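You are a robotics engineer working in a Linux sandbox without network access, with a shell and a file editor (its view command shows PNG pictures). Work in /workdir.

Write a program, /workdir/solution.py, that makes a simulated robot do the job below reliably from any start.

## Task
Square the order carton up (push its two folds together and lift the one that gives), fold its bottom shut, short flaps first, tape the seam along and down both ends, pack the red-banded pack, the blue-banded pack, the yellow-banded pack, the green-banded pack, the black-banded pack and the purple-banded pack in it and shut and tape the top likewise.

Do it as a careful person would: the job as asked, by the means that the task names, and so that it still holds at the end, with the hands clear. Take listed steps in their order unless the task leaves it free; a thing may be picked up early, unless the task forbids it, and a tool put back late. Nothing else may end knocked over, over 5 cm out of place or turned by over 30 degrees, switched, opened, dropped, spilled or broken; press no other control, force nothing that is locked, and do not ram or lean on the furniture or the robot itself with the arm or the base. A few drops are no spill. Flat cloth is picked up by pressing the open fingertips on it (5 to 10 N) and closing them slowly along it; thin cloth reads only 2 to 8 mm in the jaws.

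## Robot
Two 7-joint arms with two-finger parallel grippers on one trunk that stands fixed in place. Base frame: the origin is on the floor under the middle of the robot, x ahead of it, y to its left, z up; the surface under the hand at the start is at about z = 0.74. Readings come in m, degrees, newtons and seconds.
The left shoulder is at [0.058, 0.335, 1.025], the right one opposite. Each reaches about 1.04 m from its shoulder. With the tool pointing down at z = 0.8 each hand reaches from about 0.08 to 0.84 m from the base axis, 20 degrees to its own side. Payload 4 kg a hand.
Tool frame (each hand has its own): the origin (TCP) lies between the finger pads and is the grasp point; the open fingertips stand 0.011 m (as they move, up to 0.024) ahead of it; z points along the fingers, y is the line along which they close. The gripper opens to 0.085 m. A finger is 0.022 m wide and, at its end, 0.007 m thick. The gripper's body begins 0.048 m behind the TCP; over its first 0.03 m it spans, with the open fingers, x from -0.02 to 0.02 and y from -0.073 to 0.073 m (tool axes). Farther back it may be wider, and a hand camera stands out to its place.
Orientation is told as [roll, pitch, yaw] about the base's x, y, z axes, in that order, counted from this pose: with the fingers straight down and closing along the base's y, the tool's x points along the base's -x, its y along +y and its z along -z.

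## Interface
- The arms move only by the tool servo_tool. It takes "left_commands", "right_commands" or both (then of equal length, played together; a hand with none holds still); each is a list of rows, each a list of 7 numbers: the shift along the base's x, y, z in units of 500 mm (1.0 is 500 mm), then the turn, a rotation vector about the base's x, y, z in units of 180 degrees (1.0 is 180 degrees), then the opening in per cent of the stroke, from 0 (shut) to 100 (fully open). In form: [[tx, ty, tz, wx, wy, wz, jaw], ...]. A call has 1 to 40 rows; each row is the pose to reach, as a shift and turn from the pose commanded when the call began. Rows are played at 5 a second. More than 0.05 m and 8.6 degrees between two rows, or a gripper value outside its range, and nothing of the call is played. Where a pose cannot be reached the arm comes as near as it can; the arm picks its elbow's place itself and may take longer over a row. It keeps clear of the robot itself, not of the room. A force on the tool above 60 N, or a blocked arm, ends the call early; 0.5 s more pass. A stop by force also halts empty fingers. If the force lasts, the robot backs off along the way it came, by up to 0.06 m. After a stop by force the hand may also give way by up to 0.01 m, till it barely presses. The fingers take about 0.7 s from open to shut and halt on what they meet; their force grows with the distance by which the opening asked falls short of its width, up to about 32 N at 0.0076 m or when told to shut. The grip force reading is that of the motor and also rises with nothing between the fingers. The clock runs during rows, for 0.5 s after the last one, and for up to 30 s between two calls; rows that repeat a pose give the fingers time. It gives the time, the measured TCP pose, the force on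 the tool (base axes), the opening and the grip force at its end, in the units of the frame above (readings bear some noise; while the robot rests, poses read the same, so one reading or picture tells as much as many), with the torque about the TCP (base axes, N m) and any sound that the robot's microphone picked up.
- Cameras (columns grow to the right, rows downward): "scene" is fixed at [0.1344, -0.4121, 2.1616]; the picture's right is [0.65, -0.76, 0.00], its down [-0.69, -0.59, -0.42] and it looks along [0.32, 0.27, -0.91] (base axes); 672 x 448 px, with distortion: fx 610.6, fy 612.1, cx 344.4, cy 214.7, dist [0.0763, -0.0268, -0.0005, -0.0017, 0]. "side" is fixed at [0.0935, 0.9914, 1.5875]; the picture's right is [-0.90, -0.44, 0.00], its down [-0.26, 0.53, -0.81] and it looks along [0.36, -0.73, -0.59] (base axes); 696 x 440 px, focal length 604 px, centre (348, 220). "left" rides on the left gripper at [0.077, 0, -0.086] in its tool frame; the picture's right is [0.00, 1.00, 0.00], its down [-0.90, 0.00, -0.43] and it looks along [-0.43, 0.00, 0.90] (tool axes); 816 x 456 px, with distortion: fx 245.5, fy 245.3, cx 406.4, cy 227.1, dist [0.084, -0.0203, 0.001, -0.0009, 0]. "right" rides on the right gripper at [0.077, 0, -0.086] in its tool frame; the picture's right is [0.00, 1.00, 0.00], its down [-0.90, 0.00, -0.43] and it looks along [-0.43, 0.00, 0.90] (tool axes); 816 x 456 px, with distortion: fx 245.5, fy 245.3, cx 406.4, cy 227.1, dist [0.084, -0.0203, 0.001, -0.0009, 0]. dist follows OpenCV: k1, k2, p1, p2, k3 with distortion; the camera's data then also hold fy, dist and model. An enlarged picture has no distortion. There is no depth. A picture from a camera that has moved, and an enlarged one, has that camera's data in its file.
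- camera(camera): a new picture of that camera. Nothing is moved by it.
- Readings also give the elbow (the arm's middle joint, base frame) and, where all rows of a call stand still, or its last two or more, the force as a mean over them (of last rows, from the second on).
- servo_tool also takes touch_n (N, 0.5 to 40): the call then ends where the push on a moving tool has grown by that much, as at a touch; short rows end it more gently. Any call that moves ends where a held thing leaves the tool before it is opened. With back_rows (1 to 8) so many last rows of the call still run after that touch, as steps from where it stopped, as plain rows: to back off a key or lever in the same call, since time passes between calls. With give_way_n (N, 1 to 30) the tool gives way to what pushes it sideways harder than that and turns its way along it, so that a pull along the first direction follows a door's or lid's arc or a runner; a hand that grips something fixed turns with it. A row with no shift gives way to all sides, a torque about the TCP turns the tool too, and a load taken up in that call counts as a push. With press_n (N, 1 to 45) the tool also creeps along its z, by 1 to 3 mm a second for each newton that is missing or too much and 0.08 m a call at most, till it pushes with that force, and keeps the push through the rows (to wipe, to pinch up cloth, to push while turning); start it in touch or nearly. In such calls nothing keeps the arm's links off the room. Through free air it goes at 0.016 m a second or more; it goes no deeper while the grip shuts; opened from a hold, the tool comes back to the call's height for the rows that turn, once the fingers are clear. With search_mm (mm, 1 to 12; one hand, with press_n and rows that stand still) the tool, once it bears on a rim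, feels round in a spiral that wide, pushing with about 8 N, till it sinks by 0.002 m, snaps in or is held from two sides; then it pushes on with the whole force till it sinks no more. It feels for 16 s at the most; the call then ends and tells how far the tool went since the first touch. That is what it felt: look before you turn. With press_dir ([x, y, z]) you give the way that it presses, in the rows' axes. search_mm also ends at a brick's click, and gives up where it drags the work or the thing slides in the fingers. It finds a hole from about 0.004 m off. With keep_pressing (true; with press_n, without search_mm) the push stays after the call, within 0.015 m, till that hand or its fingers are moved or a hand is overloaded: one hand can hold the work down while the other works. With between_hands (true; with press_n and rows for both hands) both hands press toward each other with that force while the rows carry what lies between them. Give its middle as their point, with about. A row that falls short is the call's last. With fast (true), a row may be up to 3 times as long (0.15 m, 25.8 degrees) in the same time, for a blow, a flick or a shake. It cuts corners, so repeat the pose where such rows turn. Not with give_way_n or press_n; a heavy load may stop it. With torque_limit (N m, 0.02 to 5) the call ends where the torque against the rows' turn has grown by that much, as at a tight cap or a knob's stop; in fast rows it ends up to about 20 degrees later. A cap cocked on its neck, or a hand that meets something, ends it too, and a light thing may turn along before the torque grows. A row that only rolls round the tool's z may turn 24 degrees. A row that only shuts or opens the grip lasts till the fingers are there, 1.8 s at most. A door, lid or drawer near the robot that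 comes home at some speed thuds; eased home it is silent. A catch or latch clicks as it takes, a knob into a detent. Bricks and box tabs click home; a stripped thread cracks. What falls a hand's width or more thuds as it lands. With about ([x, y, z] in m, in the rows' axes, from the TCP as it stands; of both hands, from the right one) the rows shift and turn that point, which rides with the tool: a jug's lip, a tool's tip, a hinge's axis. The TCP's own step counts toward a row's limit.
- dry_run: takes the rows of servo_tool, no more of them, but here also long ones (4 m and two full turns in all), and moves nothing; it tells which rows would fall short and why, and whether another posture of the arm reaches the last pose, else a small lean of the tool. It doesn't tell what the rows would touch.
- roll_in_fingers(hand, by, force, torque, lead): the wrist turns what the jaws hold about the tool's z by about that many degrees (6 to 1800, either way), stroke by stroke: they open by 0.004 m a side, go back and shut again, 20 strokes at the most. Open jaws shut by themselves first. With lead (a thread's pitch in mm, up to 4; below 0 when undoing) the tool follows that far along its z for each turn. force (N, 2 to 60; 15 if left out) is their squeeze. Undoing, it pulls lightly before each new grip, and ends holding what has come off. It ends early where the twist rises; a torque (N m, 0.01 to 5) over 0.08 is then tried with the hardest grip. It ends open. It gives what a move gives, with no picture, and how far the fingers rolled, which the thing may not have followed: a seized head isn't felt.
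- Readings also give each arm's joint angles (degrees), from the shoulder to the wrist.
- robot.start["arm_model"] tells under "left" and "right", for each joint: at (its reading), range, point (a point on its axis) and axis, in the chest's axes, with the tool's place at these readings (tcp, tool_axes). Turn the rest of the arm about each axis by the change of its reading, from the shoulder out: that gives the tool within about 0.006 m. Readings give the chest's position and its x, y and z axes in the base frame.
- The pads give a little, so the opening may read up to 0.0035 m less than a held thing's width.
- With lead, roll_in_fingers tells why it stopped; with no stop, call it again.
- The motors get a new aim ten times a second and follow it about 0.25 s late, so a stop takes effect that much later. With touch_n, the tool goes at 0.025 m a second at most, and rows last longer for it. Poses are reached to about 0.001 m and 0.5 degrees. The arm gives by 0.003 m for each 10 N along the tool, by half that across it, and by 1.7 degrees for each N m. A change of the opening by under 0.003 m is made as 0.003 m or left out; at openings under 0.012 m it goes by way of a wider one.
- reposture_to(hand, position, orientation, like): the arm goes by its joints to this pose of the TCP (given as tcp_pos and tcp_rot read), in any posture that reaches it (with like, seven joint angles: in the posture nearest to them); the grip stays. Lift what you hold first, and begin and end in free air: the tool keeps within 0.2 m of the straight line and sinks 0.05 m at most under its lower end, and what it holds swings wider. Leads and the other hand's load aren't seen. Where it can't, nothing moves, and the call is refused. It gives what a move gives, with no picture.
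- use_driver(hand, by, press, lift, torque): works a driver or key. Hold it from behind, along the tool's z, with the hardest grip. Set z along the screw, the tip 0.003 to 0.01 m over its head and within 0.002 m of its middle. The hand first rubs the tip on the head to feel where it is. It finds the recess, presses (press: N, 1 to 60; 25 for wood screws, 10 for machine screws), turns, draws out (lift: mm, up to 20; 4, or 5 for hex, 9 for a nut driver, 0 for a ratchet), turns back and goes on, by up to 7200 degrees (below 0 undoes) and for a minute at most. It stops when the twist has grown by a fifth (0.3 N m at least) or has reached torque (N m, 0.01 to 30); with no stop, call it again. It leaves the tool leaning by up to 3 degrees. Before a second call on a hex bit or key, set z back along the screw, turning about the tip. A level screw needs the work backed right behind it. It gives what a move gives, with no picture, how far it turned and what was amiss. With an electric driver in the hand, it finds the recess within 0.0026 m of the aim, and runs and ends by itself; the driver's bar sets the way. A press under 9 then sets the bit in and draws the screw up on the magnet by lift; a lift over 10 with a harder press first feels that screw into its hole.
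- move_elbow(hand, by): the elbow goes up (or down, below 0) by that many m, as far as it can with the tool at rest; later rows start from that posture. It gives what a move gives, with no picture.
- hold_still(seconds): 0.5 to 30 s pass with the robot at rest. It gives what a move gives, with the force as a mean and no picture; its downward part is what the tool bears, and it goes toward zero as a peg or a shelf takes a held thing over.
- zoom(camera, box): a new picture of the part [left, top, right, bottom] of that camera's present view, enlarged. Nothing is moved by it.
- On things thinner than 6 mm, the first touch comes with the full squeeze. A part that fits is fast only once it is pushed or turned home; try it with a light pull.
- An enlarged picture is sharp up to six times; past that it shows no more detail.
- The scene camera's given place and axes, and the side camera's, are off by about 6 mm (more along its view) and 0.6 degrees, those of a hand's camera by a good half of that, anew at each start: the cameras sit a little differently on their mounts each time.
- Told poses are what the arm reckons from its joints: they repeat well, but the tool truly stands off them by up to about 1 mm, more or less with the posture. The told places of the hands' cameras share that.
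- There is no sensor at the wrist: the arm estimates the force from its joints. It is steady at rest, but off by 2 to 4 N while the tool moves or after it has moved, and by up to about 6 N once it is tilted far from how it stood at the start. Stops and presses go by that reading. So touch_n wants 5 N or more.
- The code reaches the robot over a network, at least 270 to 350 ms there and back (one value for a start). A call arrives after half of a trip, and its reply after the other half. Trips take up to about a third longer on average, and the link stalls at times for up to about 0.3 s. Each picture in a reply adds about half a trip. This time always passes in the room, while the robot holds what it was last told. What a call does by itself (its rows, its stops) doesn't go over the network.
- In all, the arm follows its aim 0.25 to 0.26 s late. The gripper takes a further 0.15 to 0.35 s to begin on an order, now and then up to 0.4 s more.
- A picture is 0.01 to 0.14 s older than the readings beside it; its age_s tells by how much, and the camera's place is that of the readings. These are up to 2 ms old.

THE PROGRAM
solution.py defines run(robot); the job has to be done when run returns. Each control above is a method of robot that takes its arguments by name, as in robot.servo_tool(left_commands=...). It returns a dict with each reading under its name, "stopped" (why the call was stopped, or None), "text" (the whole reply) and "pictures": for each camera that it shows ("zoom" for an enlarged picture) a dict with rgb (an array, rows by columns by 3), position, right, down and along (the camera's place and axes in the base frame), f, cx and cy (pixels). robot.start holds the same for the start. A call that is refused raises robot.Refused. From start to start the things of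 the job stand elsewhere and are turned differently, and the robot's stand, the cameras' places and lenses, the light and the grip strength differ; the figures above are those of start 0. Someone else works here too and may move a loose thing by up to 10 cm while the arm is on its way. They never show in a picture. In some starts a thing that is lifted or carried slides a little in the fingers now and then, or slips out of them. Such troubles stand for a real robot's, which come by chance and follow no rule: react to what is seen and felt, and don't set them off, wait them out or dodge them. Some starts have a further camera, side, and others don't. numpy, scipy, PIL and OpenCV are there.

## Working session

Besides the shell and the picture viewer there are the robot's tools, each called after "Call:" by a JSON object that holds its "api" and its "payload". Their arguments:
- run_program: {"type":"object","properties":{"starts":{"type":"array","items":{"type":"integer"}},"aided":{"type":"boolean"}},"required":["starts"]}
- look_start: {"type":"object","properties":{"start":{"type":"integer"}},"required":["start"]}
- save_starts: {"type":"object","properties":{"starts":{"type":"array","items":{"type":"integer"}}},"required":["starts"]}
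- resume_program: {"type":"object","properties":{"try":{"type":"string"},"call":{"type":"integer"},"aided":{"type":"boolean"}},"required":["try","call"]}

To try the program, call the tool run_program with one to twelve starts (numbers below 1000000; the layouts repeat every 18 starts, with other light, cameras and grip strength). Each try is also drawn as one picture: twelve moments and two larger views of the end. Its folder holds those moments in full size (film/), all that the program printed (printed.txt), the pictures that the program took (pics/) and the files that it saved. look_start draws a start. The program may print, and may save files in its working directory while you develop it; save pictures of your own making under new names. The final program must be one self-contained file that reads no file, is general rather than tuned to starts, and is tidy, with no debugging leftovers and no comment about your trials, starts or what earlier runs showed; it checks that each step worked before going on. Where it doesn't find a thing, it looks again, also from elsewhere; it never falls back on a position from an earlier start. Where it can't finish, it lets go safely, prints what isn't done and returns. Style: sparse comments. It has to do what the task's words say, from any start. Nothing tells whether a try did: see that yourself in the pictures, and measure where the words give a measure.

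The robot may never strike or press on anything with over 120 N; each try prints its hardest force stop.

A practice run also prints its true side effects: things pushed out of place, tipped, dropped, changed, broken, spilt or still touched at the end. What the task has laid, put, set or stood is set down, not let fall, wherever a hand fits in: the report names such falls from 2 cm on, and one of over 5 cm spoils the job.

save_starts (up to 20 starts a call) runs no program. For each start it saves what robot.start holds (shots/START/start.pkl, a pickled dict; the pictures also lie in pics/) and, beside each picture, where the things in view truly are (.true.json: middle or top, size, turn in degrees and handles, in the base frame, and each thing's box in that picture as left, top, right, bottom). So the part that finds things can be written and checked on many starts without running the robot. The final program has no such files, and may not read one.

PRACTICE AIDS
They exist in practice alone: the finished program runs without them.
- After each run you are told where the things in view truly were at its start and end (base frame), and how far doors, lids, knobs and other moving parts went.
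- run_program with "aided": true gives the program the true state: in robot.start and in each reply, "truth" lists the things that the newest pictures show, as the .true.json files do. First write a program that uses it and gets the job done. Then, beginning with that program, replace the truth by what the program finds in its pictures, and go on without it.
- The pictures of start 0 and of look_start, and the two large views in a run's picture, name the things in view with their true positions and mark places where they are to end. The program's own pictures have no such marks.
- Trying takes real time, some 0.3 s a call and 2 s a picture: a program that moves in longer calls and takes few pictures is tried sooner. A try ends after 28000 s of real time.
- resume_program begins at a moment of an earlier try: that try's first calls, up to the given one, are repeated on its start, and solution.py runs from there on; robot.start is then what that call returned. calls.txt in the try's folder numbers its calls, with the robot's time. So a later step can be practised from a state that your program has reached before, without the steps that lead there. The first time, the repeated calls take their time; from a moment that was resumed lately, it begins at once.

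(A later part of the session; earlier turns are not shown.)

```bash
cd /workdir && cat dev/core.py
```

```text
"""Squares a carton, tapes its bottom, packs it and tapes its top."""
from collections import namedtuple
from contextlib import suppress
from copy import copy
from functools import partial

import cv2
import numpy as np
from scipy.optimize import least_squares
from scipy.spatial.transform import Rotation

X, Y, Z = np.eye(3)
DOWN = np.diag([-1.0, 1.0, -1.0])
SIDE, OTHER = {"left": 1, "right": -1}, {"left": "right", "right": "left"}
TABLE = 0.74

# Arm: upper arm, forearm, wrist to TCP; the mast stands behind the chest.
UPPER, FORE, HAND = 0.4208, 0.3143, 0.3095
MAST = np.array([-0.06, 0.0])
PAD = 0.011
ELBOW_IN, ELBOW_OUT = -0.05, 0.42
# Degrees a row; a joint that has to go faster makes the arm swing its elbow.
JOINT_STEP = 7
HAND_BALLS = np.array([(0, 0, -0.23, 0.05), (0.02, 0, -0.16, 0.07), (0.077, 0, -0.086, 0.025),
                       (0, 0, -0.08, 0.07), (0, 0.035, 0, 0.025), (0, -0.035, 0, 0.025)])

Plan = namedtuple("Plan", "q margin cost acts")


class Trouble(Exception):
    pass


def require(condition, complaint):
    if not condition:
        raise Trouble(complaint)


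def V(*values):
    return np.array(values, float)


def norm(v):
    return np.linalg.norm(v, axis=-1)


def unit(v):
    v = np.asarray(v, float)
    return v / np.maximum(norm(v), 1e-12)[..., None]


def sincos(degrees):
    return np.sin(np.radians(degrees)), np.cos(np.radians(degrees))


def rot(axis, degrees):
    return Rotation.from_rotvec(unit(axis) * np.radians(degrees)).as_matrix()


def rotvec(R):
    return Rotation.from_matrix(R).as_rotvec()


def heading(v):
    return np.degrees(np.arctan2(v[1], v[0]))


def wrap(degrees, period=360):
    return (degrees + period / 2) % period - period / 2


def pointing(fingers, camera):
    """Tool axes with the fingers along one direction and the camera toward another."""
    z = unit(fingers)
    x = unit(camera - z * (camera @ z))
    return np.column_stack([x, np.cross(z, x), z])


def leaning(toward, degrees, camera=None):
    s, c = sincos(degrees)
    return pointing(-toward * s - Z * c, toward if camera is None else camera)


def tip_length(jaw):
    return 0.0245 - 0.05715 * (1 - np.sqrt(1 - ((jaw * 0.000425 - 0.005) / 0.05715) ** 2))


def tips_at(point, R, jaw, x=0.0, y=0.0):
    """Waypoint that puts the place (x, y) of the fingertips' end on a point."""
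    return point - R @ V(x, y, tip_length(jaw)), R, jaw


def shifted(waypoint, by):
    return (waypoint[0] + by, *waypoint[1:])


def steps_between(a, b, step, turn):
    angle = np.degrees(norm(rotvec(b[1] @ a[1].T)))
    return max(1, int(np.ceil(max(norm(b[0] - a[0]) / step, angle / turn) - 1e-6)))


def between(a, b, count):
    turn = rotvec(b[1] @ a[1].T)
    return [(a[0] + f * (b[0] - a[0]), Rotation.from_rotvec(f * turn).as_matrix() @ a[1], *b[2:])
            for f in np.arange(1, count + 1) / count]


def filled(path):
    poses = [path[0]]
    for a, b in zip(path, path[1:]):
        poses += between(a, b, steps_between(a, b, 0.025, 5))
    return poses


def free_ways(a, b, side):
    """Ways from a to b: straight or bowed, rolling the hand one way round or the other."""
    axis = np.cross(a[1][:, 2], b[1][:, 2])
    tilt = np.degrees(np.arctan2(norm(axis), a[1][:, 2] @ b[1][:, 2]))
    roll = np.degrees(rotvec((rot(axis, tilt) @ a[1]).T @ b[1])[2])
    bows = 0 * Z, V(-0.02, 0, 0.1), V(-0.1, 0, 0.04), V(-0.02, 0.1 * side, 0.05)
    return [[(a[0] + f * (b[0] - a[0]) + 2 * np.sqrt(f - f * f) * bow, rot(axis, f * tilt) @ a[1] @ rot(Z, f * r), b[2])
             for f in np.arange(1, 9) / 8]
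            for bow in bows for r in (roll, roll - np.copysign(360, roll))]


def awkwardness(q):
    """A shoulder or wrist that is bent backward, or an elbow turned in, leaves few ways on."""
    return 12 * (q[1] < 0) + 25 * (q[5] < 0) + 0.15 * max(q[2] - 25, 0)


def merit(plan):
    return min(plan.margin, 20) - plan.cost - awkwardness(plan.q)


def thinned(plans):
    """The best plan for each posture."""
    return list({tuple(np.round(p.q / 15)): p for p in sorted(plans, key=merit)}.values())


class Arm:
    """Kinematics of one arm, for many postures at a time."""

    def __init__(self, model, chest, axes):
        self.zero = V(*model["at"])
        self.low, self.high = np.array(model["range"]).T
        self.points = np.array(model["point"]) @ axes + chest
        self.axes = unit(np.array(model["axis"]) @ axes)
        self.tcp = V(*model["tcp"]) @ axes + chest
        self.tool = (np.array(model["tool_axes"]) @ axes).T

    def forward(self, q):
        R, t = np.tile(np.eye(3), (len(q), 1, 1)), np.zeros((len(q), 3))
        points, axes = [], []
        for point, axis, angle in zip(self.points, self.axes, (q - self.zero).T):
            points.append(R @ point + t)
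            axes.append(R @ axis)
            s, c = sincos(angle[:, None, None])
            K = np.cross(np.eye(3), axis)
            R = R @ (np.eye(3) + s * K + (1 - c) * (K @ K))
            t = points[-1] - R @ point
        return R @ self.tcp + t, R @ self.tool, np.stack(points, 1), np.stack(axes, 1)

    def solve(self, q, pose, elbow=None, rounds=3):
        """Least joint motion to a pose, which is also how the arm follows its rows."""
        for _ in range(rounds):
            p, R, points, axes = self.forward(q)
            J = [np.cross(axes, p[:, None] - points), 0.3 * axes]
            e = [pose[0] - p, 0.3 * rotvec(pose[1] @ R.transpose(0, 2, 1))]
            if elbow is not None:
                J.append(0.1 * np.cross(axes, points[:, 3:4] - points) * (np.arange(7) < 3)[:, None])
                e.append(0.1 * (elbow - points[:, 3]))
            J, e = np.concatenate(J, 2), np.concatenate(e, 1)
            dq = np.linalg.solve(J @ J.transpose(0, 2, 1) + 2e-5 * np.eye(7), J @ e[..., None])[..., 0]
            q = q + np.degrees(dq * np.minimum(1, 0.3 / (abs(dq).max(1, keepdims=True) + 1e-9)))
        return q, norm(e[:, :6])

    def postures(self, pose):
        shoulder = self.points[1]
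        line = pose[0] - HAND * pose[1][:, 2] - shoulder
        along = (UPPER ** 2 - FORE ** 2 + line @ line) / (2 * norm(line))
        u = unit(line)
        up = unit(Z - u * u[2])
        s, c = sincos(np.arange(-80, 81, 10)[:, None])
        elbows = shoulder + along * u + np.sqrt(max(UPPER ** 2 - along ** 2, 1e-6)) * (c * up + s * np.cross(up, u))
        q = self.solve(np.tile(self.zero, (len(s), 1)), pose, elbows, 40)[0]
        q = np.where(wrap(q[:, 1:2]) > 0, q, q * V(1, -1, 1, 1, 1, 1, 1) + V(180, 0, 180, 0, 0, 0, 0))
        q = np.where(wrap(q[:, 5:6]) > 0, q, q * V(1, 1, 1, 1, 1, -1, 1) + V(0, 0, 0, 0, 180, 0, 180))
        return wrap(self.solve(q, pose, rounds=4)[0])

    def drawn_in(self, pose, most=0.69):
        """The pose, shifted level toward the shoulder as far as the arm needs."""
        line = pose[0] - HAND * pose[1][:, 2] - self.points[1]
        excess = norm(line[:2]) - np.sqrt(most ** 2 - line[2] ** 2)
        return shifted(pose, -max(excess, 0) * unit(line * V(1, 1, 0)))

    def slack(self, q):
        """Degrees left to the nearest joint's end."""
        return (np.minimum(q - self.low, self.high - q) * V(1, 1, 1, 3, 1, 2, 1)).min(1)

    def bend(self, q):
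        """Degrees from a straight shoulder or wrist, where the arm's way cannot be foreseen."""
        return 1 + abs(q[:, [1, 5]]).min(1)

    def balls(self, q, load):
        """Middles and radii of balls that cover the arm, the hand and its load."""
        p, R, points, _ = self.forward(q)
        links = [points[:, i] + f * (points[:, i + 2] - points[:, i]) for i in (1, 3) for f in (0.25, 0.5, 0.75, 1)]
        tool = V(*HAND_BALLS, *load)
        middles = np.concatenate([np.stack(links, 1), p[:, None] + tool[:, :3] @ R.transpose(0, 2, 1)], 1)
        return middles, np.r_[np.full(len(links), 0.05), tool[:, 3]]


class Bot:
    """Moves the hands through waypoints (position, axes, opening) given in the base frame."""

    def __init__(self, robot):
        self.robot = robot
        self.now = start = robot.start
        chest, axes = V(*start["chest position"]), np.array(start["chest axes"])
        self.arm = {h: Arm(start["arm_model"][h], chest, axes) for h in SIDE}
        self.aim = {h: (*self.pose(h), 100.0) for h in SIDE}
        self.load = {h: [] for h in SIDE}
        self.way_back = {}
        self.wall = -np.inf
        self.elbow_out = dict.fromkeys(SIDE, ELBOW_IN)
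        self.things = []
        self.heard = ""

    def pose(self, hand):
        R = Rotation.from_euler("xyz", self.now[hand + "_tcp_rot"], degrees=True).as_matrix()
        return V(*self.now[hand + "_tcp_pos"]), R @ DOWN

    def joints(self, hand):
        return np.array([self.now[hand + "_joint angles"]], float)

    def force(self, hand):
        return V(*self.now[hand + "_ft_force"])

    def squeeze(self, line):
        return (self.force("left") - self.force("right")) @ line * np.sign(line[1]) / 2

    def width(self, hand):
        return self.now[hand + "_gripper_width"]

    def move(self, speed=0.2, turn=40, hold=0, touch=None, **paths):
        """Plays the hands' waypoints together; returns whether a touch ended them."""
        paths = {h: p if isinstance(p, list) else [p] for h, p in paths.items()}
        last, rows, q = dict(self.aim), {h: [] for h in SIDE}, {h: self.joints(h) for h in paths}
        for i in range(max(map(len, paths.values()))):
            goal = {h: paths[h][i] if i < len(paths.get(h, ())) else last[h] for h in SIDE}
            count, haste = max(steps_between(last[h], goal[h], speed / 5, turn / 5) for h in SIDE), 1
            for h in paths:
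                for pose in between(last[h], goal[h], count):
                    before, q[h] = q[h], self.arm[h].solve(q[h], pose)[0]
                    haste = np.clip(abs(q[h] - before).max() / JOINT_STEP, haste, 4)
            for h in SIDE:
                rows[h] += between(last[h], goal[h], int(np.ceil(count * haste)))
            last = goal
        rows = {h: r + r[-1:] * hold for h, r in rows.items()}
        hands, stops = list(paths), 0
        self.heard = ""
        while rows["left"]:
            done = self.play({h: rows[h][:40] for h in hands}, touch)
            rows = {h: r[done:] for h, r in rows.items()}
            stopped = self.now["stopped"]
            self.check_loads()
            if stopped and "as much as was asked" in stopped:
                return True
            if stopped:
                stops += 1
                if "left the tool" not in stopped or stops > 6:
                    raise Trouble(stopped.split(";")[0])
                hands = list(SIDE)
                count = max(steps_between(self.aim[h], rows[h][0], speed / 5, turn / 5) for h in SIDE)
                rows = {h: between(self.aim[h], r[0], count) + r[1:] for h, r in rows.items()}
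        return False

    def play(self, rows, touch):
        """One call; returns how many rows were played."""
        commands = {"touch_n": touch} if touch else {}
        for h, poses in rows.items():
            p0, R0, _ = self.aim[h]
            commands[h + "_commands"] = [np.r_[(p - p0) / 0.5, rotvec(R @ R0.T) / np.pi, jaw].tolist()
                                         for p, R, jaw in poses]
        self.now = self.robot.servo_tool(**commands)
        text, stopped = self.now["text"], self.now["stopped"]
        self.heard += " ".join(line for line in text.splitlines() if line.startswith("heard"))
        done = len(poses)
        if stopped:
            words = stopped.split()
            done = int(words[3].strip(":,")) - 1 if words[:3] == ["stopped", "in", "row"] else done - 1
        for h, poses in rows.items():
            self.aim[h] = poses[min(done, len(poses) - 1)]
        if stopped or "hand out of reach" in text:
            self.aim = {h: (*self.pose(h), self.aim[h][2]) for h in SIDE}
        if not stopped and "hand out of reach" in text:
            raise Trouble("a pose is out of reach")
        return done

    def check_loads(self):
        for h in SIDE:
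            if self.load[h] and (h + " hand): the held thing left" in (self.now["stopped"] or "") or self.width(h) < 0.012):
                self.now = self.robot.hold_still(seconds=1)
                if self.width(h) < 0.012 or self.now[h + "_gripper_force"] < 3:
                    self.load[h] = []
                    raise Trouble("the %s hand lost its load" % h)

    def shift(self, speed=0.2, hold=0, **by):
        self.move(speed, hold=hold, **{h: shifted(self.aim[h], d) for h, d in by.items()})

    def grip(self, hand, jaw):
        self.move(hold=2, **{hand: (*self.aim[hand][:2], jaw)})

    def room(self, hand, q, travelling=True):
        """Least clearance of the arm in mm; on free ways the things on the table count too."""
        middles, radii = self.arm[hand].balls(q, self.load[hand])
        elbow = 0.25 * np.minimum(SIDE[hand] * middles[:, 3:4, 1] - self.elbow_out[hand], middles[:, 3:4, 2] - TABLE - 0.3) + radii
        gaps = [middles[..., 1] - self.wall, np.minimum(norm(middles[..., :2] - MAST) - 0.06, elbow)]
        if travelling:
            other = OTHER[hand]
            theirs, their_radii = self.arm[other].balls(self.joints(other), self.load[other])
            gaps.append((norm(middles[:, :, None] - theirs[0]) - their_radii).min(2) - 0.01)
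            gaps.append(middles[..., 2] - TABLE - 0.06)
            gaps += [thing.distance(middles) for thing in self.things]
        return 1000 * (np.array(gaps) - radii).min(2)

    def margin(self, hand, q, allowance):
        room = self.room(hand, q, False) if allowance is None else self.room(hand, q) + allowance
        return np.minimum(self.arm[hand].slack(q), room.min(0))

    def foresee(self, hand, q, path, allowance=None):
        """Worst margin (degrees or mm) along a path for each posture, and the postures at its end."""
        arm, margins = self.arm[hand], []
        for pose in filled(path):
            after, miss = arm.solve(q, pose)
            margins += [self.margin(hand, after, allowance), 40 - abs(after - q).max(1), 50 - 2e4 * miss, arm.bend(after)]
            q = after
        return np.min(margins, 0), q

    def swung(self, hand, plans, goals, allowance):
        """The plans, carried on by the joints straight to each of these postures."""
        more = []
        for plan in plans:
            ways = np.linspace(plan.q + 0 * goals, goals, 21).reshape(-1, 7)
            tcp = self.arm[hand].forward(ways)[0].reshape(21, -1, 3)
            stray = norm(tcp - np.linspace(tcp[0], tcp[-1], 21)).max(0)
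            sink = np.minimum(tcp[0, :, 2], tcp[-1, :, 2]) - tcp[..., 2].min(0)
            room = self.margin(hand, ways, allowance).reshape(21, -1).min(0)
            margins = np.min([room, 1000 * (0.19 - stray), 1000 * (0.05 - sink)], 0)
            more += [Plan(q, min(m, plan.margin), plan.cost + 2 + 0.01 * norm(q - plan.q), plan.acts + [(self.swing, q)])
                     for q, m in zip(goals, margins) if m > 0]
        return thinned(more)

    def elbowed(self, hand, plans, pose, allowance):
        """The plans, and each followed by raising or lowering the elbow, which stays on its side of the top."""
        arm, more = self.arm[hand], list(plans)
        for step in (8, -8) if plans else ():
            q = np.array([p.q for p in plans])
            margins = np.array([p.margin for p in plans])
            shoulder, elbow, wrist = arm.forward(q)[2][:, 1::2].transpose(1, 0, 2)
            across = unit(np.cross(wrist - shoulder, Z))
            aside = ((elbow - shoulder) * across).sum(1)
            for k in range(1, 11):
                place = shoulder + Rotation.from_rotvec(unit(wrist - shoulder) * np.radians(step * k)).apply(elbow - shoulder)
                q = arm.solve(arm.solve(q, pose, place)[0], pose, rounds=1)[0]
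                sure = np.minimum(abs(aside), ((place - shoulder) * across).sum(1) * np.sign(aside)) > 0.015
                margins = np.where(sure, np.min([margins, self.margin(hand, q, allowance), arm.bend(q)], 0), -1)
                more += [Plan(q[i], margins[i], p.cost + 1 + 0.1 * k, p.acts + [(self.elbow_to, place[i, 2])])
                         for i, p in enumerate(plans) if margins[i] > 0]
        return thinned(more)

    def followed(self, hand, plans, path, allowance=None, acts=(), cost=0):
        """The plans that can go on along a path."""
        if not plans:
            return []
        margins, ends = self.foresee(hand, np.array([p.q for p in plans]), path, allowance)
        return [Plan(q, min(m, p.margin), p.cost + cost, p.acts + list(acts))
                for p, m, q in zip(plans, margins, ends) if m > 0]

    def travelled(self, hand, plans, start, goal, effort, allowance=None):
        """The plans, carried on through free air; more effort brings in the elbow and longer ways."""
        ways = free_ways(start, goal, SIDE[hand])[:1 if effort < 2 else 2 if allowance is None else None]
        if effort >= 2:
            plans = self.elbowed(hand, plans, start, allowance)
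        plans = thinned([p for i, way in enumerate(ways)
                         for p in self.followed(hand, plans, [start] + way, allowance, [(self.glide, way)], 0.3 * i)])
        return self.elbowed(hand, plans, goal, allowance) if effort else plans

    def onward(self, hand, plans, paths, effort):
        """The plans from which all the paths can be run, with the margin that is left for that."""
        plans = self.followed(hand, plans, paths[0], acts=[None])
        for before, path in zip(paths, paths[1:]):
            plans = self.followed(hand, self.travelled(hand, plans, before[-1], path[0], effort + 1), path)
        return [p._replace(acts=p.acts[:p.acts.index(None)]) for p in plans]

    def plans(self, hand, paths, goals, effort, allowance):
        """Ways to the first path; efforts 3 to 5 swing by the joints at the goal, at the start or all the way."""
        plans, start = self.present(hand), self.aim[hand]
        if effort >= 4:
            plans = self.swung(hand, plans, self.arm[hand].postures(start) if effort == 4 else goals, allowance)
        if effort < 5:
            plans = self.travelled(hand, plans, start, paths[0][0], effort, allowance)
        if effort == 3:
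            plans = self.swung(hand, sorted(plans, key=merit)[-3:], goals, allowance)
        return self.onward(hand, plans, paths, effort)

    def present(self, hand):
        return [Plan(self.joints(hand)[0], 99, 0, [])]

    def reach(self, hand, *paths, detour=True):
        """Goes through free air to the first path's start, in a posture that suits all the paths."""
        paths = [p if isinstance(p, list) else [p] for p in paths]
        goals = self.arm[hand].postures(paths[0][0])
        efforts = [0, 1, 2, 3, 4] if self.load[hand] else [0, 1, 2, 5, 3, 4]
        for _ in range(7):
            ends = np.minimum(self.room(hand, self.joints(hand)), self.room(hand, goals).max(1, keepdims=True))
            allowance, found = np.maximum(0, 16 - ends), []
            for effort in efforts:
                if not any(p.margin > 9 and awkwardness(p.q) < 3 for p, _ in found):
                    found += [(p, effort) for p in self.plans(hand, paths, goals, effort, allowance)]
            if detour and not self.load[hand] and not any(p.margin > 5 and awkwardness(p.q) < 5 for p, _ in found):
                self.park(hand)
                detour = False
                continue
            if not found:
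                break
            best, effort = max(found, key=lambda f: merit(f[0]))
            try:
                if not self.carry_out(hand, best.acts, allowance):
                    continue
            except self.robot.Refused:
                efforts.remove(effort)
                continue
            if best.acts[-1][0] != self.glide:
                self.move(**{hand: paths[0][0]})
            if any(p.margin > min(7, best.margin / 2) for p in self.onward(hand, self.present(hand), paths, effort)):
                return
        raise Trouble("the %s arm finds no clear way" % hand)

    def comfort(self, hand, *paths):
        """The margin with which the paths can be run from the best posture."""
        plans = [Plan(q, 99, 0, []) for q in self.arm[hand].postures(paths[0][0])]
        return max([min(p.margin, 25) for p in self.onward(hand, plans, paths, 1)], default=0)

    def clearance(self, path):
        """Millimetres between the hand and the things on the table."""
        middles = np.array([p + HAND_BALLS[:, :3] @ R.T for p, R, _ in path])
        return 1000 * min([(thing.distance(middles) - HAND_BALLS[:, 3]).min() for thing in self.things], default=1)

    def easiest(self, hand, options):
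        """The first of these paths that the arm runs with ease, or else the least cramped."""
        margins = []
        for path in options:
            clearance = self.clearance(path)
            margins.append(min(clearance, self.comfort(hand, path)) if clearance > 0 else clearance)
            if margins[-1] > 15:
                break
        require(max(margins) > 0, "the %s hand has no room" % hand)
        return options[np.argmax(margins)]

    def park(self, hand):
        place = V(0.42, max(0.34 * SIDE[hand], self.wall + 0.22), 1.06)
        if norm(self.aim[hand][0] - place) > 0.005:
            self.reach(hand, (place, pointing(-Z, X), 100), detour=False)

    def rise(self, hand, height):
        p, R, jaw = self.aim[hand]
        jaw = jaw if self.load[hand] else max(jaw, 40)
        self.grip(hand, jaw)
        if self.now[hand + "_elbow"][1] < self.wall + 0.05:
            self.elbow_to(hand, self.now[hand + "_elbow"][2] + 0.05)
        self.move(0.1, **{hand: self.arm[hand].drawn_in((V(*p[:2], max(p[2] + 0.02, height)), R, jaw), 0.72)})

    def pick(self, hand, grasp, widths, load):
        """Goes down to a grasp with open jaws, which then have to shut to within the widths."""
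        self.move(0.1, **{hand: shifted(grasp, 0.045 * unit(self.aim[hand][0] - grasp[0]))})
        require(not self.move(0.025, touch=15, **{hand: grasp}), "something is in the %s hand's way" % hand)
        self.grip(hand, 0)
        if not widths[0] < self.width(hand) < widths[1]:
            self.grip(hand, grasp[2])
            raise Trouble("the %s hand missed its grasp" % hand)
        self.load[hand] = load

    def lay_back(self, hand):
        *way, rest, away = self.way_back[hand]
        self.reach(hand, way + [rest])
        self.move(0.1, **{hand: way + [shifted(rest, 0.025 * Z)]})
        self.move(0.025, touch=15, **{hand: rest})
        self.load[hand] = []
        self.grip(hand, away[2])
        self.move(0.15, **{hand: away})

    def ease(self, hand, path):
        """Moves the elbow, with the hand at rest, if the path needs it."""
        aim = self.aim[hand]
        plans = self.followed(hand, self.elbowed(hand, self.present(hand), aim, None), [aim] + path)
        require(plans, "the %s arm cannot go on" % hand)
        for act, what in max(plans, key=merit).acts:
            act(hand, what)
            self.move(**{hand: aim})

    def carry_out(self, hand, acts, allowance):
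        """Stops short, and says so, where the arm stands too differently from the plan."""
        for act, what in acts:
            if act != self.glide:
                act(hand, what)
            elif not self.glide(hand, what, allowance):
                return False
        return True

    def glide(self, hand, way, allowance):
        """Goes bit by bit where a slightly different posture would not get through."""
        while way:
            postures = self.joints(hand) + np.outer((0, 10, -10), np.arange(7) == 2)
            margins = self.foresee(hand, postures, [self.aim[hand]] + way, allowance)[0]
            if margins[0] <= 0:
                return False
            count = len(way) if margins.min() > -10 or len(filled([self.aim[hand]] + way)) < 10 else 2
            self.move(**{hand: way[:count]})
            way = way[count:]
        return True

    def elbow_to(self, hand, height):
        by = height - self.now[hand + "_elbow"][2]
        self.settle(hand, self.robot.move_elbow(hand=hand, by=float(by + np.copysign(0.004, by))))

    def swing(self, hand, q):
        p, R = self.arm[hand].forward(q[None])[:2]
        angles = Rotation.from_matrix(R[0] @ DOWN).as_euler("xyz", degrees=True)
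        self.settle(hand, self.robot.reposture_to(hand=hand, position=p[0].tolist(),
                                                  orientation=angles.tolist(), like=q.tolist()))

    def settle(self, hand, reply):
        self.now = reply
        for h in SIDE if reply["stopped"] else [hand]:
            self.aim[h] = (*self.pose(h), self.aim[h][2])
        self.check_loads()
        if reply["stopped"]:
            raise Trouble(reply["stopped"].split(";")[0])
```

```bash
cd /workdir && sed -n 86,112p runs/066_start150/log.txt | cut -c1-260; echo ......; sed -n 22,66p runs/066_start158/log.txt | cut -c1-220; echo ....; sed -n 118,134p runs/066_start158/log.txt | cut -c1-220
```

```text
   see #172 locate [0.572 0.043] 84/0.5 (33) err [-0.7 -1.1] -1.3
   see #174 locate [0.573 0.043] 85/1.0 (30) err [ 0.4 -1.7] 0.4
   see #177 locate [0.574 0.043] 85/1.9 (55) err [ 1.2 -1.9] 0.2
== 8 line it up #177 t598
  swing left [ 27  26 -16  59  14  88 -41] off 0
   see #181 locate [0.571 0.043] 86/-1.0 (34) err [-1.2 -1.4] 0.7
   see #183 locate [0.573 0.043] 85/1.0 (30) err [ 0.5 -1.7] 0.4
  elbow left -0.026 [ 17  34 -53  40  38 108 -48]
   see #187 locate [0.574 0.043] 85/1.3 (55) err [ 1.4 -1.9] 0.4
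  elbow left -0.093 [ -55   44 -104   95   43   96  -47]
  #189 servo left hand out of reach, approached as far as the arm can: row 19 (row 19: the arm would meet the other arm; short by 0.018 m and 2
TROUBLE a pose is out of reach line_up:1318 slide_by_flap:978 reach:1710 reach:429
at #190  | l [ 400   83 1042] F[-1.9  1.4  0.4] w51 | r [ 513   42 1172] F[ 0.4 -0.3  1.3] w85
  #192 servo left hand out of reach, approached as far as the arm can: row 1 (row 1: the arm would meet the other arm; short by 0.019 m and 0.0
  #194 servo right hand out of reach, approached as far as the arm can: row 1 (row 1: the arm would meet the other arm; short by 0.01 m and 0.0
  #195 servo left hand out of reach, approached as far as the arm can: row 1 (row 1: the arm would meet the other arm; short by 0.016 m and 5.0
  #196 servo right hand out of reach, approached as far as the arm can: row 1 (row 1: the arm would meet the other arm; short by 0.017 m and 0.
  #197 servo right hand out of reach, approached as far as the arm can: row 1 (row 1: the arm would meet the other arm; short by 0.017 m and 0.
TROUBLE a pose is out of reach line_up:1314 find_carton:1241 park:464 reach:1710
at #198  | l [ 400   84 1044] F[-1.8  2.6 -0.6] w85 | r [ 513   43 1172] F[ 0.4 -0.5  1.2] w85
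  #200 servo left hand out of reach, approached as far as the arm can: row 1 (row 1: the arm would meet the other arm; short by 0.02 m and 0.0 
  #202 servo right hand out of reach, approached as far as the arm can: row 1 (row 1: the arm would meet the other arm; short by 0.01 m and 0.0
  #203 servo left hand out of reach, approached as far as the arm can: row 1 (row 1: the arm would meet the other arm; short by 0.016 m and 5.0
  #204 servo right hand out of reach, approached as far as the arm can: row 1 (row 1: the arm would meet the other arm; short by 0.017 m and 0.
  #205 servo right hand out of reach, approached as far as the arm can: row 1 (row 1: the arm would meet the other arm; short by 0.017 m and 0.
TROUBLE a pose is out of reach line_up:1314 find_carton:1241 park:464 reach:1710
at #206  | l [ 400   84 1044] F[-1.9  2.5 -0.6] w85 | r [ 513   43 1172] F[ 0.4 -0.3  1.3] w85
......
  elbow right 0.041 [-15  38 -16 108 -56  54 134]
squeeze 8.7 #52  | l [484 190 876] F[ 0.5 10.1  1.3] w52 | r [488 -82 876] F[-1.9 -8.9  3.5] w52
    moved #53 order ca [0.536, 0.068, 0.841] -83.0 42
turned #53  | l [544 208 943] F[-1.8  8.8  4.5] w52 | r [592 -60 943] F[-0.5 -9.3  4.9] w52
    moved #54 order ca [0.508, 0.067, 0.742] -84.0 0
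  elbow left -0.071 [ -68   75  -61  130 -103   33  107]
   see #59 locate [0.474 0.056] 1/3.6 (8) err [-34.4 -11.2] -4.9
   see #61 locate [0.422 0.158] 1/1.1 (14) err [-85.9  91.3] -5.1
  elbow left -0.014 [-17  17 -81  63  33  95 -54]
  swing right [ 40  20 -17  51  18  91 -53] off 0
   see #66 locate [0.598 0.017] -9/0.0 (14) err [ 90.5 -49.8] -15.3
TROUBLE the carton does not stand as it should stand_up:1299 turn:1293 find_carton:1246
at #67  | l [ 420  340 1059] F[1.9 3.3 0.9] w85 | r [ 450   41 1243] F[-0.5  0.6  0.6] w85
  elbow right -0.018 [ 25  26 -54  45  38  99 -62]
  swing right [  -7   41 -100  110   75   74 -115] off 4
   see #77 locate [0.508 0.067] 6/0.0 (81) err [ 0.2 -0.2] 0.4
  elbow left 0.047 [-54  18 -70  94  18  79 -18]
  elbow left 0.204 [-52  43 -44 113 -33  46 123]
  swing right [-55  21 -75  94  21  81 -23] off 3
  swing right [-10  40 -13 102 -53  59 132] off 0
squeeze 8.7 #87  | l [464 204 876] F[-0.1 10.8  2. ] w52 | r [493 -67 877] F[-1.8 -7.8  3.3] w52
    moved #88 order ca [0.46, 0.055, 0.914] -80.0 91
turned #88  | l [544 209 941] F[-0.6  9.7 -0.8] w52 | r [592 -60 941] F[-0.1 -7.9  4.5] w52
    moved #89 order ca [0.458, 0.056, 0.899] -80.0 90
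  elbow left -0.071 [ -68   75  -61  130 -100   34  105]
   see #94 locate [0.549 0.073] 10/0.1 (42) err [0.5 1. ] -0.2
   see #96 locate [0.551 0.07 ] 10/1.3 (28) err [ 2.4 -1.2] 0.1
  elbow left -0.014 [-16  15 -77  63  30  94 -52]
  swing right [ 40  20 -16  51  17  91 -53] off 1
   see #101 locate [0.551 0.072] 10/-0.3 (61) err [2.1 0.3] -0.3
== 3 line it up #101 t347
  elbow right -0.019 [ 21  26 -58  51  40  96 -64]
   see #105 locate [0.549 0.073] 10/-0.1 (43) err [0.4 1.1] -0.2
   see #107 locate [0.551 0.069] 10/1.2 (26) err [ 2.7 -2.1] -0.5
   see #110 locate [0.551 0.072] 10/-0.1 (62) err [2.4 0.7] -0.5
pinch #113  | l [ 532  182 1043] F[2.7 2.9 1.4] w4 | r [ 452   43 1243] F[-1.8  0.7  0.1] w85
    moved #114 order ca [0.461, 0.043, 0.899] -73.0 90
  #114 servo left hand out of reach, approached as far as the arm can: row 4 (row 4: the arm would meet the other arm; short by 0.003 m and 2.0
TROUBLE a pose is out of reach line_up:1318 slide_by_flap:982 move:263 play:297
at #115  | l [ 516  178 1043] F[2.3 2.9 0.4] w4 | r [ 452   43 1243] F[-1.5  0.7  0.2] w85
   see #123 locate [0.548 0.073] 17/-0.8 (48) err [-0.4  1.6] 0.4
pinch #126  | l [ 515  179 1043] F[2.9 3.4 1. ] w4 | r [ 420 -332 1061] F[-1.3  2.  -0.9] w85
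    moved #127 order ca [0.486, 0.002, 0.899] -42.0 90
   see #131 locate [0.547 0.071] 49/-1.3 (51) err [-0.8 -0. ] 0.5
== 4 fold the bottom #131 t420
....
   see #242 locate [0.55 0.07] 86/-1.6 (49) err [ 0.5 -1.6] 0.9
== 8 line it up #242 t790
   see #244 locate [0.549 0.07 ] 86/-0.8 (44) err [-0.7 -1.8] 1.1
   see #246 locate [0.551 0.069] 86/0.2 (39) err [ 1.3 -2.5] 1.1
   see #249 locate [0.551 0.07 ] 86/0.5 (67) err [ 1.5 -1.6] 0.5
  elbow left -0.111 [ -55   45 -104   94   43   97  -48]
  #251 servo left hand out of reach, approached as far as the arm can: row 20 (row 20: the arm would meet the other arm; short by 0.021 m and 3
TROUBLE a pose is out of reach line_up:1318 slide_by_flap:978 reach:1710 reach:429
at #252  | l [ 377  109 1044] F[ 0.   3.3 -0.7] w51 | r [ 489   70 1172] F[-1.   1.2  1. ] w85
  #254 servo left hand out of reach, approached as far as the arm can: row 1 (row 1: the arm would meet the other arm; short by 0.02 m and 0.0 
  #256 servo right hand out of reach, approached as far as the arm can: row 1 (row 1: the arm would meet the other arm; short by 0.011 m and 0.
  #257 servo left hand out of reach, approached as far as the arm can: row 1 (row 1: the arm would meet the other arm; short by 0.015 m and 5.0
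  #258 servo right hand out of reach, approached as far as the arm can: row 1 (row 1: the arm would meet the other arm; short by 0.018 m and 0.
  #259 servo right hand out of reach, approached as far as the arm can: row 1 (row 1: the arm would meet the other arm; short by 0.018 m and 0.
TROUBLE a pose is out of reach line_up:1314 find_carton:1241 park:464 reach:1710
at #260  | l [ 377  109 1044] F[-0.2  3.3 -0.5] w85 | r [ 489   70 1172] F[-1.   1.2  1. ] w85
  #262 servo left hand out of reach, approached as far as the arm can: row 1 (row 1: the arm would meet the other arm; short by 0.02 m and 0.0 
```

```bash
cd /workdir && cat dev/steps.py
```

```text
class Carton:
    """The carton: t runs along the seam toward the robot's left, n across it; its flaps reach above its top."""

    def __init__(self, xy, yaw, top, reach=FLAP, half_wide=HALF_WIDE, creased=0):
        self.top = self.place = V(xy[0], xy[1], top)
        self.yaw = yaw
        self.t = rot(Z, yaw) @ Y
        self.n = np.cross(self.t, Z)
        self.reach, self.half_wide, self.creased = reach, half_wide, creased

    def moved(self, xy, yaw):
        return Carton(xy, yaw, self.top[2], self.reach, self.half_wide, self.creased)

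    def folded(self, creased=4):
        return Carton(self.top, self.yaw, self.top[2], SPRUNG if creased == 4 else FLAP, creased=creased)

    def shut(self):
        return Carton(self.top, self.yaw, self.top[2], 0)

    def at(self, t=0.0, n=0.0, h=0.0):
        return self.top + t * self.t + n * self.n + h * Z

    def flap(self, out, angle, radius, off=SKIN):
        """A point outside the flap whose wall faces out, folded in by that angle."""
        short = abs(out @ self.t) > 0.5
        s, c = sincos(angle)
        hinge = self.top + (out * HALF_LONG - SHORT_DROP * Z if short else out * HALF_WIDE)
        return hinge + radius * (Z * c - out * s) + off * (out * c + Z * s)

    def distance(self, points):
        d = points - self.top
        beyond = np.stack([abs(d @ self.t) - HALF_LONG, abs(d @ self.n) - self.half_wide, d[..., 2] - self.reach], -1)
        return norm(np.maximum(beyond, 0)) + np.minimum(beyond.max(-1), 0)

    def rim(self, view):
        """How well the upright flaps' edges show where they should, the best first."""
        edges = agreement(view, partial(flaps_outline, 0), V(*self.top[:2], self.yaw, 0)[None], self.top[2], 0.006)
        return -np.sort(-edges[:, 0])

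    def locate(self, view, spread=0.12):
        yaws = self.yaw + np.arange(-30, 31, 6)
        if self.reach:
            return locate(view, partial(flaps_outline, self.creased), self.top, spread, yaws, free=(1, 1, 1, 1))
        outline = carton_outline(self.half_wide + SKIN, HALF_LONG + SKIN, self.top[2] + SKIN - TABLE)
        return locate(view, outline, self.at(h=SKIN), spread, yaws)


class Leaflet(Fit):
    def distance(self, points):
        x, y, z = np.moveaxis((points - self.place) @ rot(Z, self.yaw), -1, 0)
        return np.max([0.45 * z - 0.89 * x, abs(y) - 0.21, z - 0.28], 0)


def squaring(flat, tube, gun):
    """Both hands' paths, stage by stage. Each fingertip's edge sits in the groove of a fold, clear of the gun's roll,
    and the carton is drawn to the tube's place while it opens."""
    roll = (gun.place + rot(Z, gun.yaw) @ ROLL - flat.place) @ rot(Z, flat.yaw)
    x = max((0, 0.012, -0.012, 0.024, -0.024), key=lambda x: min(np.hypot(abs(roll[0] - x) - 0.038, roll[1] + 0.236), 0.064))

    def tips(side, y, height, tilt, f=0.0):
        across = rot(Z, flat.yaw + f * (tube.yaw - flat.yaw)) @ Y
        middle = flat.place + f * (tube.at(-0.09) - flat.place)
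        return tips_at(V(*middle[:2], TABLE + height) + x * np.cross(across, Z) + y * across, leaning(side * across, tilt), 80, -PAD)

    def arc(angle, f=1.0, radius=0.177):
        s, c = sincos(angle)
        return tips(-1, -0.02 - radius * c, 0.0036 + radius * s, np.clip(45 - angle / 2, -15, 12), f)

    rising = ((28, 0), (36, 0.12), (44, 0.32), (53, 0.56), (62, 0.8), (71, 1), (80, 1), (87, 1))
    return {"left": [[tips(1, 0.19, 0.2, 8)], [tips(1, 0.18, 0.08, 8)],
                     [tips(1, 0.18, 0.016, 8), tips(1, 0.212, 0.015, 8), tips(1, 0.212, 0.0038, 8)],
                     [tips(1, 0.196, 0.0038, 8), tips(1, 0.19, 0.0038, 8), tips(1, 0.184, 0.0038, 9.5)],
                     [tips(1, 0.2, 0.005, 10, f) for _, f in rising] + [tips(1, 0.23, 0.06, 15, 1), tips(1, 0.4, 0.22, 10, 1)]],
            "right": [[tips(-1, -0.19, 0.2, 8)], [tips(-1, -0.16, 0.08, 6)],
                      [tips(-1, -0.16, 0.025, 6), tips(-1, -0.214, 0.025, 8), tips(-1, -0.214, 0.01, 12)],
                      [tips(-1, -0.196, 0.01, 12), tips(-1, -0.19, 0.058, 12), tips(-1, -0.184, 0.058, 12)],
                      [arc(a, f) for a, f in rising],
                      [arc(a) for a in (100, 112, 124, 130, 137)], [arc(a) for a in (130, 120, 110, 100, 90)],
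                      [arc(90, 1, 0.19)], [arc(90, 1, 0.27)]]}


def quarter_turn(bot, start, goal, rising, half, grip, camera, slants):
    """Squeezes the carton between the hands, turns its rising side up and sets it down at the goal.

    half is its half size along rising, across and up; each hand's slant toward its camera has a first and a last value.
    """
    hinge = np.cross(rising, Z)

    def pose(hand, angle, gap, lift=0.0):
        f, (s, c) = angle / 90, sincos(angle)
        R = rot(Z, f * (goal.yaw - start.yaw)) @ rot(hinge, angle)
        out = hinge * np.sign(hinge[1]) * SIDE[hand]
        lean, square = sincos(np.interp(f, (0, 1), slants[hand]))
        middle = V(*(start.top + f * (goal.top - start.top))[:2], TABLE + half[0] * s + half[2] * c + lift)
        touch = grip[0] * rising + grip[1] * Z + out * (half[1] + gap + PAD * abs(lean))
        return tips_at(middle + R @ touch, R @ pointing(-out * square - camera * lean, camera), 60)

    closing = {h: [pose(h, 0, 0.03, 0.04), pose(h, 0, 0.02), pose(h, 0, -0.005)] for h in SIDE}
    turning = {h: [pose(h, a, -0.005, 0.012) for a in range(0, 91, 10)] for h in SIDE}
    leaving = {h: [pose(h, 90, -0.005, -0.001), pose(h, 90, 0.012), pose(h, 90, 0.03, 0.05)] for h in SIDE}
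    for h in SIDE:
        bot.reach(h, closing[h] + turning[h] + leaving[h])
    bot.move(0.08, hold=2, **{h: closing[h][:2] for h in SIDE})
    loose = bot.squeeze(hinge)
    bot.move(0.02, hold=3, **{h: closing[h][2] for h in SIDE})
    show(bot, 'squeeze %.1f' % (bot.squeeze(hinge) - loose))
    if bot.squeeze(hinge) - loose < 3:
        bot.move(0.05, **{h: closing[h][1::-1] for h in SIDE})
        raise Trouble("the hands do not hold the carton")
    bot.move(0.06, 25, **turning)
    show(bot, 'turned')
    bot.move(0.03, **leaving)


def slide_by_flap(bot, c, goal):
    """Pinches the left short flap and slides the open carton to the goal."""
    def pinch(k, jaw, up=0.0):
        return k.flap(k.t, 0, FLAP - 0.012 + up, 0), leaning(-k.n, 15, k.n), jaw

    way = [Carton(c.top + f * (goal.top - c.top), c.yaw + f * (goal.yaw - c.yaw), c.top[2]) for f in np.linspace(0, 1, 7)]
    bot.reach("left", [pinch(c, 60, 0.06)] + [pinch(k, 0) for k in way] + [pinch(goal, 60, 0.06)])
    bot.move(0.1, left=pinch(c, 60))
    bot.grip("left", 0)
    show(bot, 'pinch')
    bot.move(0.08, 25, left=[pinch(k, 0) for k in way])
    bot.grip("left", 60)
    bot.move(0.1, left=pinch(goal, 60, 0.06))


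def folding(c):
    """The hands' paths that crease the short flaps, hold them down and crease the long ones over them."""
    t, n = c.t, c.n

    def push(out, angle, off=SKIN):
        edge = -PAD * np.clip((55 - angle) / 10, -1, 1)
        radius = np.interp(angle, (0, 45, 65), (0.082, 0.066, 0.046))
        return tips_at(c.flap(out, angle, radius, off), leaning(out, 35), 80, edge)

    def hook(out, toward, lean, angle, off=SKIN, radius=0.07, along=0.0):
        R = leaning(toward, lean, out)
        low = -0.007 * np.sign(R[2, 1])
        return tips_at(c.flap(out, angle, radius, off) - along * toward, R, 0, -PAD, low * min(1, angle / 45))

    def straddle(h):
        jaw = np.interp(h, (0.015, 0.035, 0.05), (70, 82, 100))
        return tips_at(c.at(0.005 * (h > 0.055), 0.033, h - SHORT_DROP + SKIN), leaning(t, 3 + 180 * h, n), jaw)

    angles = (0, 15, 30, 45, 60, 75, 90, 103)
    left = [shifted(push(t, 0, 0.03), 0.06 * Z), push(t, 0, 0.02)] + [push(t, a) for a in angles]
    right = [hook(-t, -n, 30, 0, 0.02, r, 0.035) for r in (0.13, 0.07)] + [hook(-t, -n, 30, a, along=0.035) for a in angles]
    near = [push(-n, 0, 0.04)] + [push(-n, a) for a in (0, 15, 30, 45, 60, 78, 99)]
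    far = ([hook(n, t, 35, 0, 0.032, r) for r in (0.125, 0.075)]
           + [hook(n, t, 35, a, radius=0.075) for a in (0, 15, 30, 45, 60, 75, 92)])
    return ([left, left[-2:3:-1], [shifted(left[4], 0.03 * Z), *map(straddle, (0.085, 0.06, 0.048, 0.035, 0.015, -0.009))],
             [straddle(0.13)] + far[:2], far[2:], far[-2:3:-1] + [shifted(far[4], 0.05 * Z)]],
            [right, right[-2:3:-1] + [shifted(right[4], 0.08 * Z), shifted(right[4], 0.08 * Z - 0.2 * n)],
             near, near[-2:2:-1] + [shifted(near[3], 0.05 * Z - 0.1 * n)]])


GUN_SLANT, HANDLE_WIDTHS, TAB, TAPE_PRESS = 44, (0.016, 0.028), 0.064, 10
GUN_BALLS = [(ROLL, 0.06), (V(0.23, -0.025, 0), 0.035), (V(-0.045, 0, 0), 0.02)]


def gun_grasp(gun, jaw, up=0.0, slant=GUN_SLANT, camera=-X):
    axes = rot(Z, gun.yaw)
    return gun.place + axes @ GUN_GRIP + up * Z, axes @ leaning(-X, slant, camera), jaw


def gun_lift(gun):
    return [gun_grasp(gun, 0, 0.1), shifted(gun_grasp(gun, 0, 0.22), V(0.04, 0.03, 0))]


def gun_in_hand(slide=0.0, pitch=0.0):
    """The gun's place and axes in the tool frame, slid toward its nose and turned between the pads."""
    axes = leaning(-X, GUN_SLANT).T @ rot(-Y, pitch)
    return axes @ (slide * X - GUN_GRIP), axes


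def locate_roller(view, tool):
    axes = tool[1] @ gun_in_hand()[1]
    view = view.within(tool[0] + axes @ (ROLLER * Y - GUN_GRIP * Z), axes @ rot(X, 90))
    return locate(view, roller_outline, 0 * X, (0.04, 0), range(-24, 25, 3), free=(1, 0, 0.6, 0))


def roller_at(c, held, along, height, lean, aside=0.0):
    """Waypoint that puts the roller over the seam, the handle leaning ahead."""
    s, co = sincos(lean)
    nose, back = -Z * co - c.t * s, Z * s - c.t * co
    R = np.column_stack([nose, back, np.cross(nose, back)]) @ held[1].T
    return c.at(along, aside, height) - R @ (held[0] + held[1] @ ROLLER), R, 0


def tape_strokes(c, held):
    """The roller's way: into sight, to the first end, up it and to the middle, on and down the other end, and off."""
    end, top = HALF_LONG + SKIN + ROLLER_RADIUS, SKIN + ROLLER_RADIUS
    wall = end - 0.013
    strokes = ([(-0.05, 0.09, 0, 0.03), (0, 0.038, 15, 0.03)],
               [(-end - 0.025, 0.04, -3), (-end - 0.015, -TAB, -3), (-wall, -TAB, -3)],
               [(-wall, -0.002, -3), (-end + 0.012, top - 0.007, 3), (-end + 0.022, top - 0.006, 12), (0, top - 0.006, 15)],
               [(0.05, top - 0.006, 35), (end - 0.022, top - 0.007, 50), (end - 0.009, top - 0.008, 55),
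                (end + 0.003, 0, 57), (end + 0.003, -0.013, 57), (wall, -0.013, 57), (wall, -TAB, 57)],
               [(0.15, -0.06, 48), (0.16, 0.06, 25), (0.02, 0.08, 5)])
    return [[roller_at(c, held, *w) for w in stroke] for stroke in strokes]


def taped(c, views):
    """Whether the tape shows on the seam and on each end."""
    end = HALF_LONG + SKIN
    parts = [[c.at(t, 0, SKIN) for t in np.linspace(-0.1, 0.1, 21)]]
    parts += [[c.at(t, 0, -h) for h in np.linspace(0.012, 0.042, 7)] for t in (end, -end)]
    for points in parts:
        warmth = np.array([v.sample("warmth", np.array(points)[:, None] + V(-0.045, 0, 0.045)[:, None] * c.n) for v in views])
        if np.mean(np.fmax.reduce(warmth[..., 1] - warmth[..., ::2].mean(2)) > 0.2) < 0.85:
            return False
    return True


def astride(c, height, jaw=90):
    """The left hand over both long flaps."""
    return tips_at(c.at(0.088, 0, SKIN + height), leaning(c.t, 38, -c.t), jaw, -PAD)


def beside(c, height):
    """The left hand over the far flap, out of the gun's way."""
    return tips_at(c.at(0.06, 0.076, SKIN + height), leaning(unit(c.t + c.n), 32, c.n - c.t), 0, 0, -0.007)


# Packs: three lie along the seam on the floor, three across them.
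FLOOR = TABLE + 0.006
PACK_IN_HAND, PACK_WIDTHS = V(0.0135, 0, 0), (0.04, 0.058)
PACK_BALLS = [(*(PACK_IN_HAND + x * X), 0.03) for x in (-0.06, 0, 0.06)]


def pack_grasp(middle, axis, jaw, tilt=0.0, up=0.0):
    """The camera looks along the axis; tilt turns the hand about it."""
    R = rot(axis, tilt) @ pointing(-Z, axis)
    return middle + up * Z - R @ PACK_IN_HAND, R, jaw


def layer_of(c, slot):
    """The middle of a pack's layer, and the directions along and across its packs."""
    upper = slot // 3
    return V(*c.top[:2], FLOOR + (1 + 2 * upper) * PACK_RADIUS), *((c.n, c.t) if upper else (c.t, c.n))


def stowing(c, slot, side, sign, slid=0 * X, lying=None):
    """Paths that lower a pack, let it go, roll it from where it lies to the wall on that side, and leave.

    The lower packs lie ahead of the middle, so that the upper ones stay in the notches beyond their ends.
    """
    upper, (rest, along, across) = slot // 3, layer_of(c, slot)
    lean = side * sign * np.cross(across, Z) @ along
    clear = c.top[2] + FLAP + PACK_RADIUS - rest[2]
    drop, wall, skew, ahead = (0.048, 0.046, 35, 0) if upper else (0.028, 0.031, 0, 0.014)

    def pose(out, up, tilt, jaw, turn=0.0):
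        middle = rest + side * out * across + (up < 0.1) * sign * ahead * along
        return pack_grasp(middle, sign * rot(Z, turn) @ along, jaw, lean * tilt, up)

    low, behind = 0.004 if side else 0.009, max((drop if lying is None else lying) - 0.046, -0.036)
    way = [pose(0, clear + 0.04, 0, 0, skew), pose(0, clear - 0.035, 0, 0, skew), pose(0, clear - 0.05, 0, 0),
           pose(drop, 0.054, 10, 0), pose(drop, low, 10, 0), pose(drop, low, 10, 68), pose(drop - 0.008, 0.053, 10, 68)]
    way = [shifted(w, -w[1] @ slid) for w in way]
    roll = [pose(behind, 0.057, 0, 0), pose(behind, 0.013, 0, 0), pose(wall, 0.013, 8, 0), pose(wall - 0.012, 0.017, 6, 0)]
    return way[:5], way[5:], roll if side else [], [pose(0, clear + 0.04, 0, 0 if side else 68)]


def slide_of(before, after):
    """How far the pack has slid between the pads from one view to the other, both in the tool frame."""
    x, (s, c) = np.linspace(-0.023, 0.07, 94)[:, None, None], sincos(np.linspace(-50, 50, 25)[:, None])
    skin = PACK_IN_HAND + x * X + np.interp(x, (0.02, 0.03, 0.067), (PACK_RADIUS, 0.0225, 0.018)) * (s * Y - c * Z)

    def pattern(view, slide):
        tone = np.nan_to_num(view.sample("tone", skin + slide))
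        return unit(np.tanh(3 * (tone - cv2.GaussianBlur(tone, (0, 0), 4))).ravel())

    first, slides = pattern(before, 0 * X), grid(0 * X, X, Z, (0.018, 0.018), 0.001).reshape(-1, 3)
    return best_of(Fit(slide, 0, 0, first @ pattern(after, slide)) for slide in slides)


def locate_packed(c, view, slot):
    """Where a pack lies in the carton, or None."""
    fit = locate(view, partial(band_outline, PACKS[slot]), layer_of(c, slot)[0], 0.12, *LOOSE[PACKS[slot] + " pack"][2:])
    return fit if fit.score > 0.4 and c.distance(fit.place + rot(Z, fit.yaw)[:, 0] * np.mean(BAND)) < 0 else None
```

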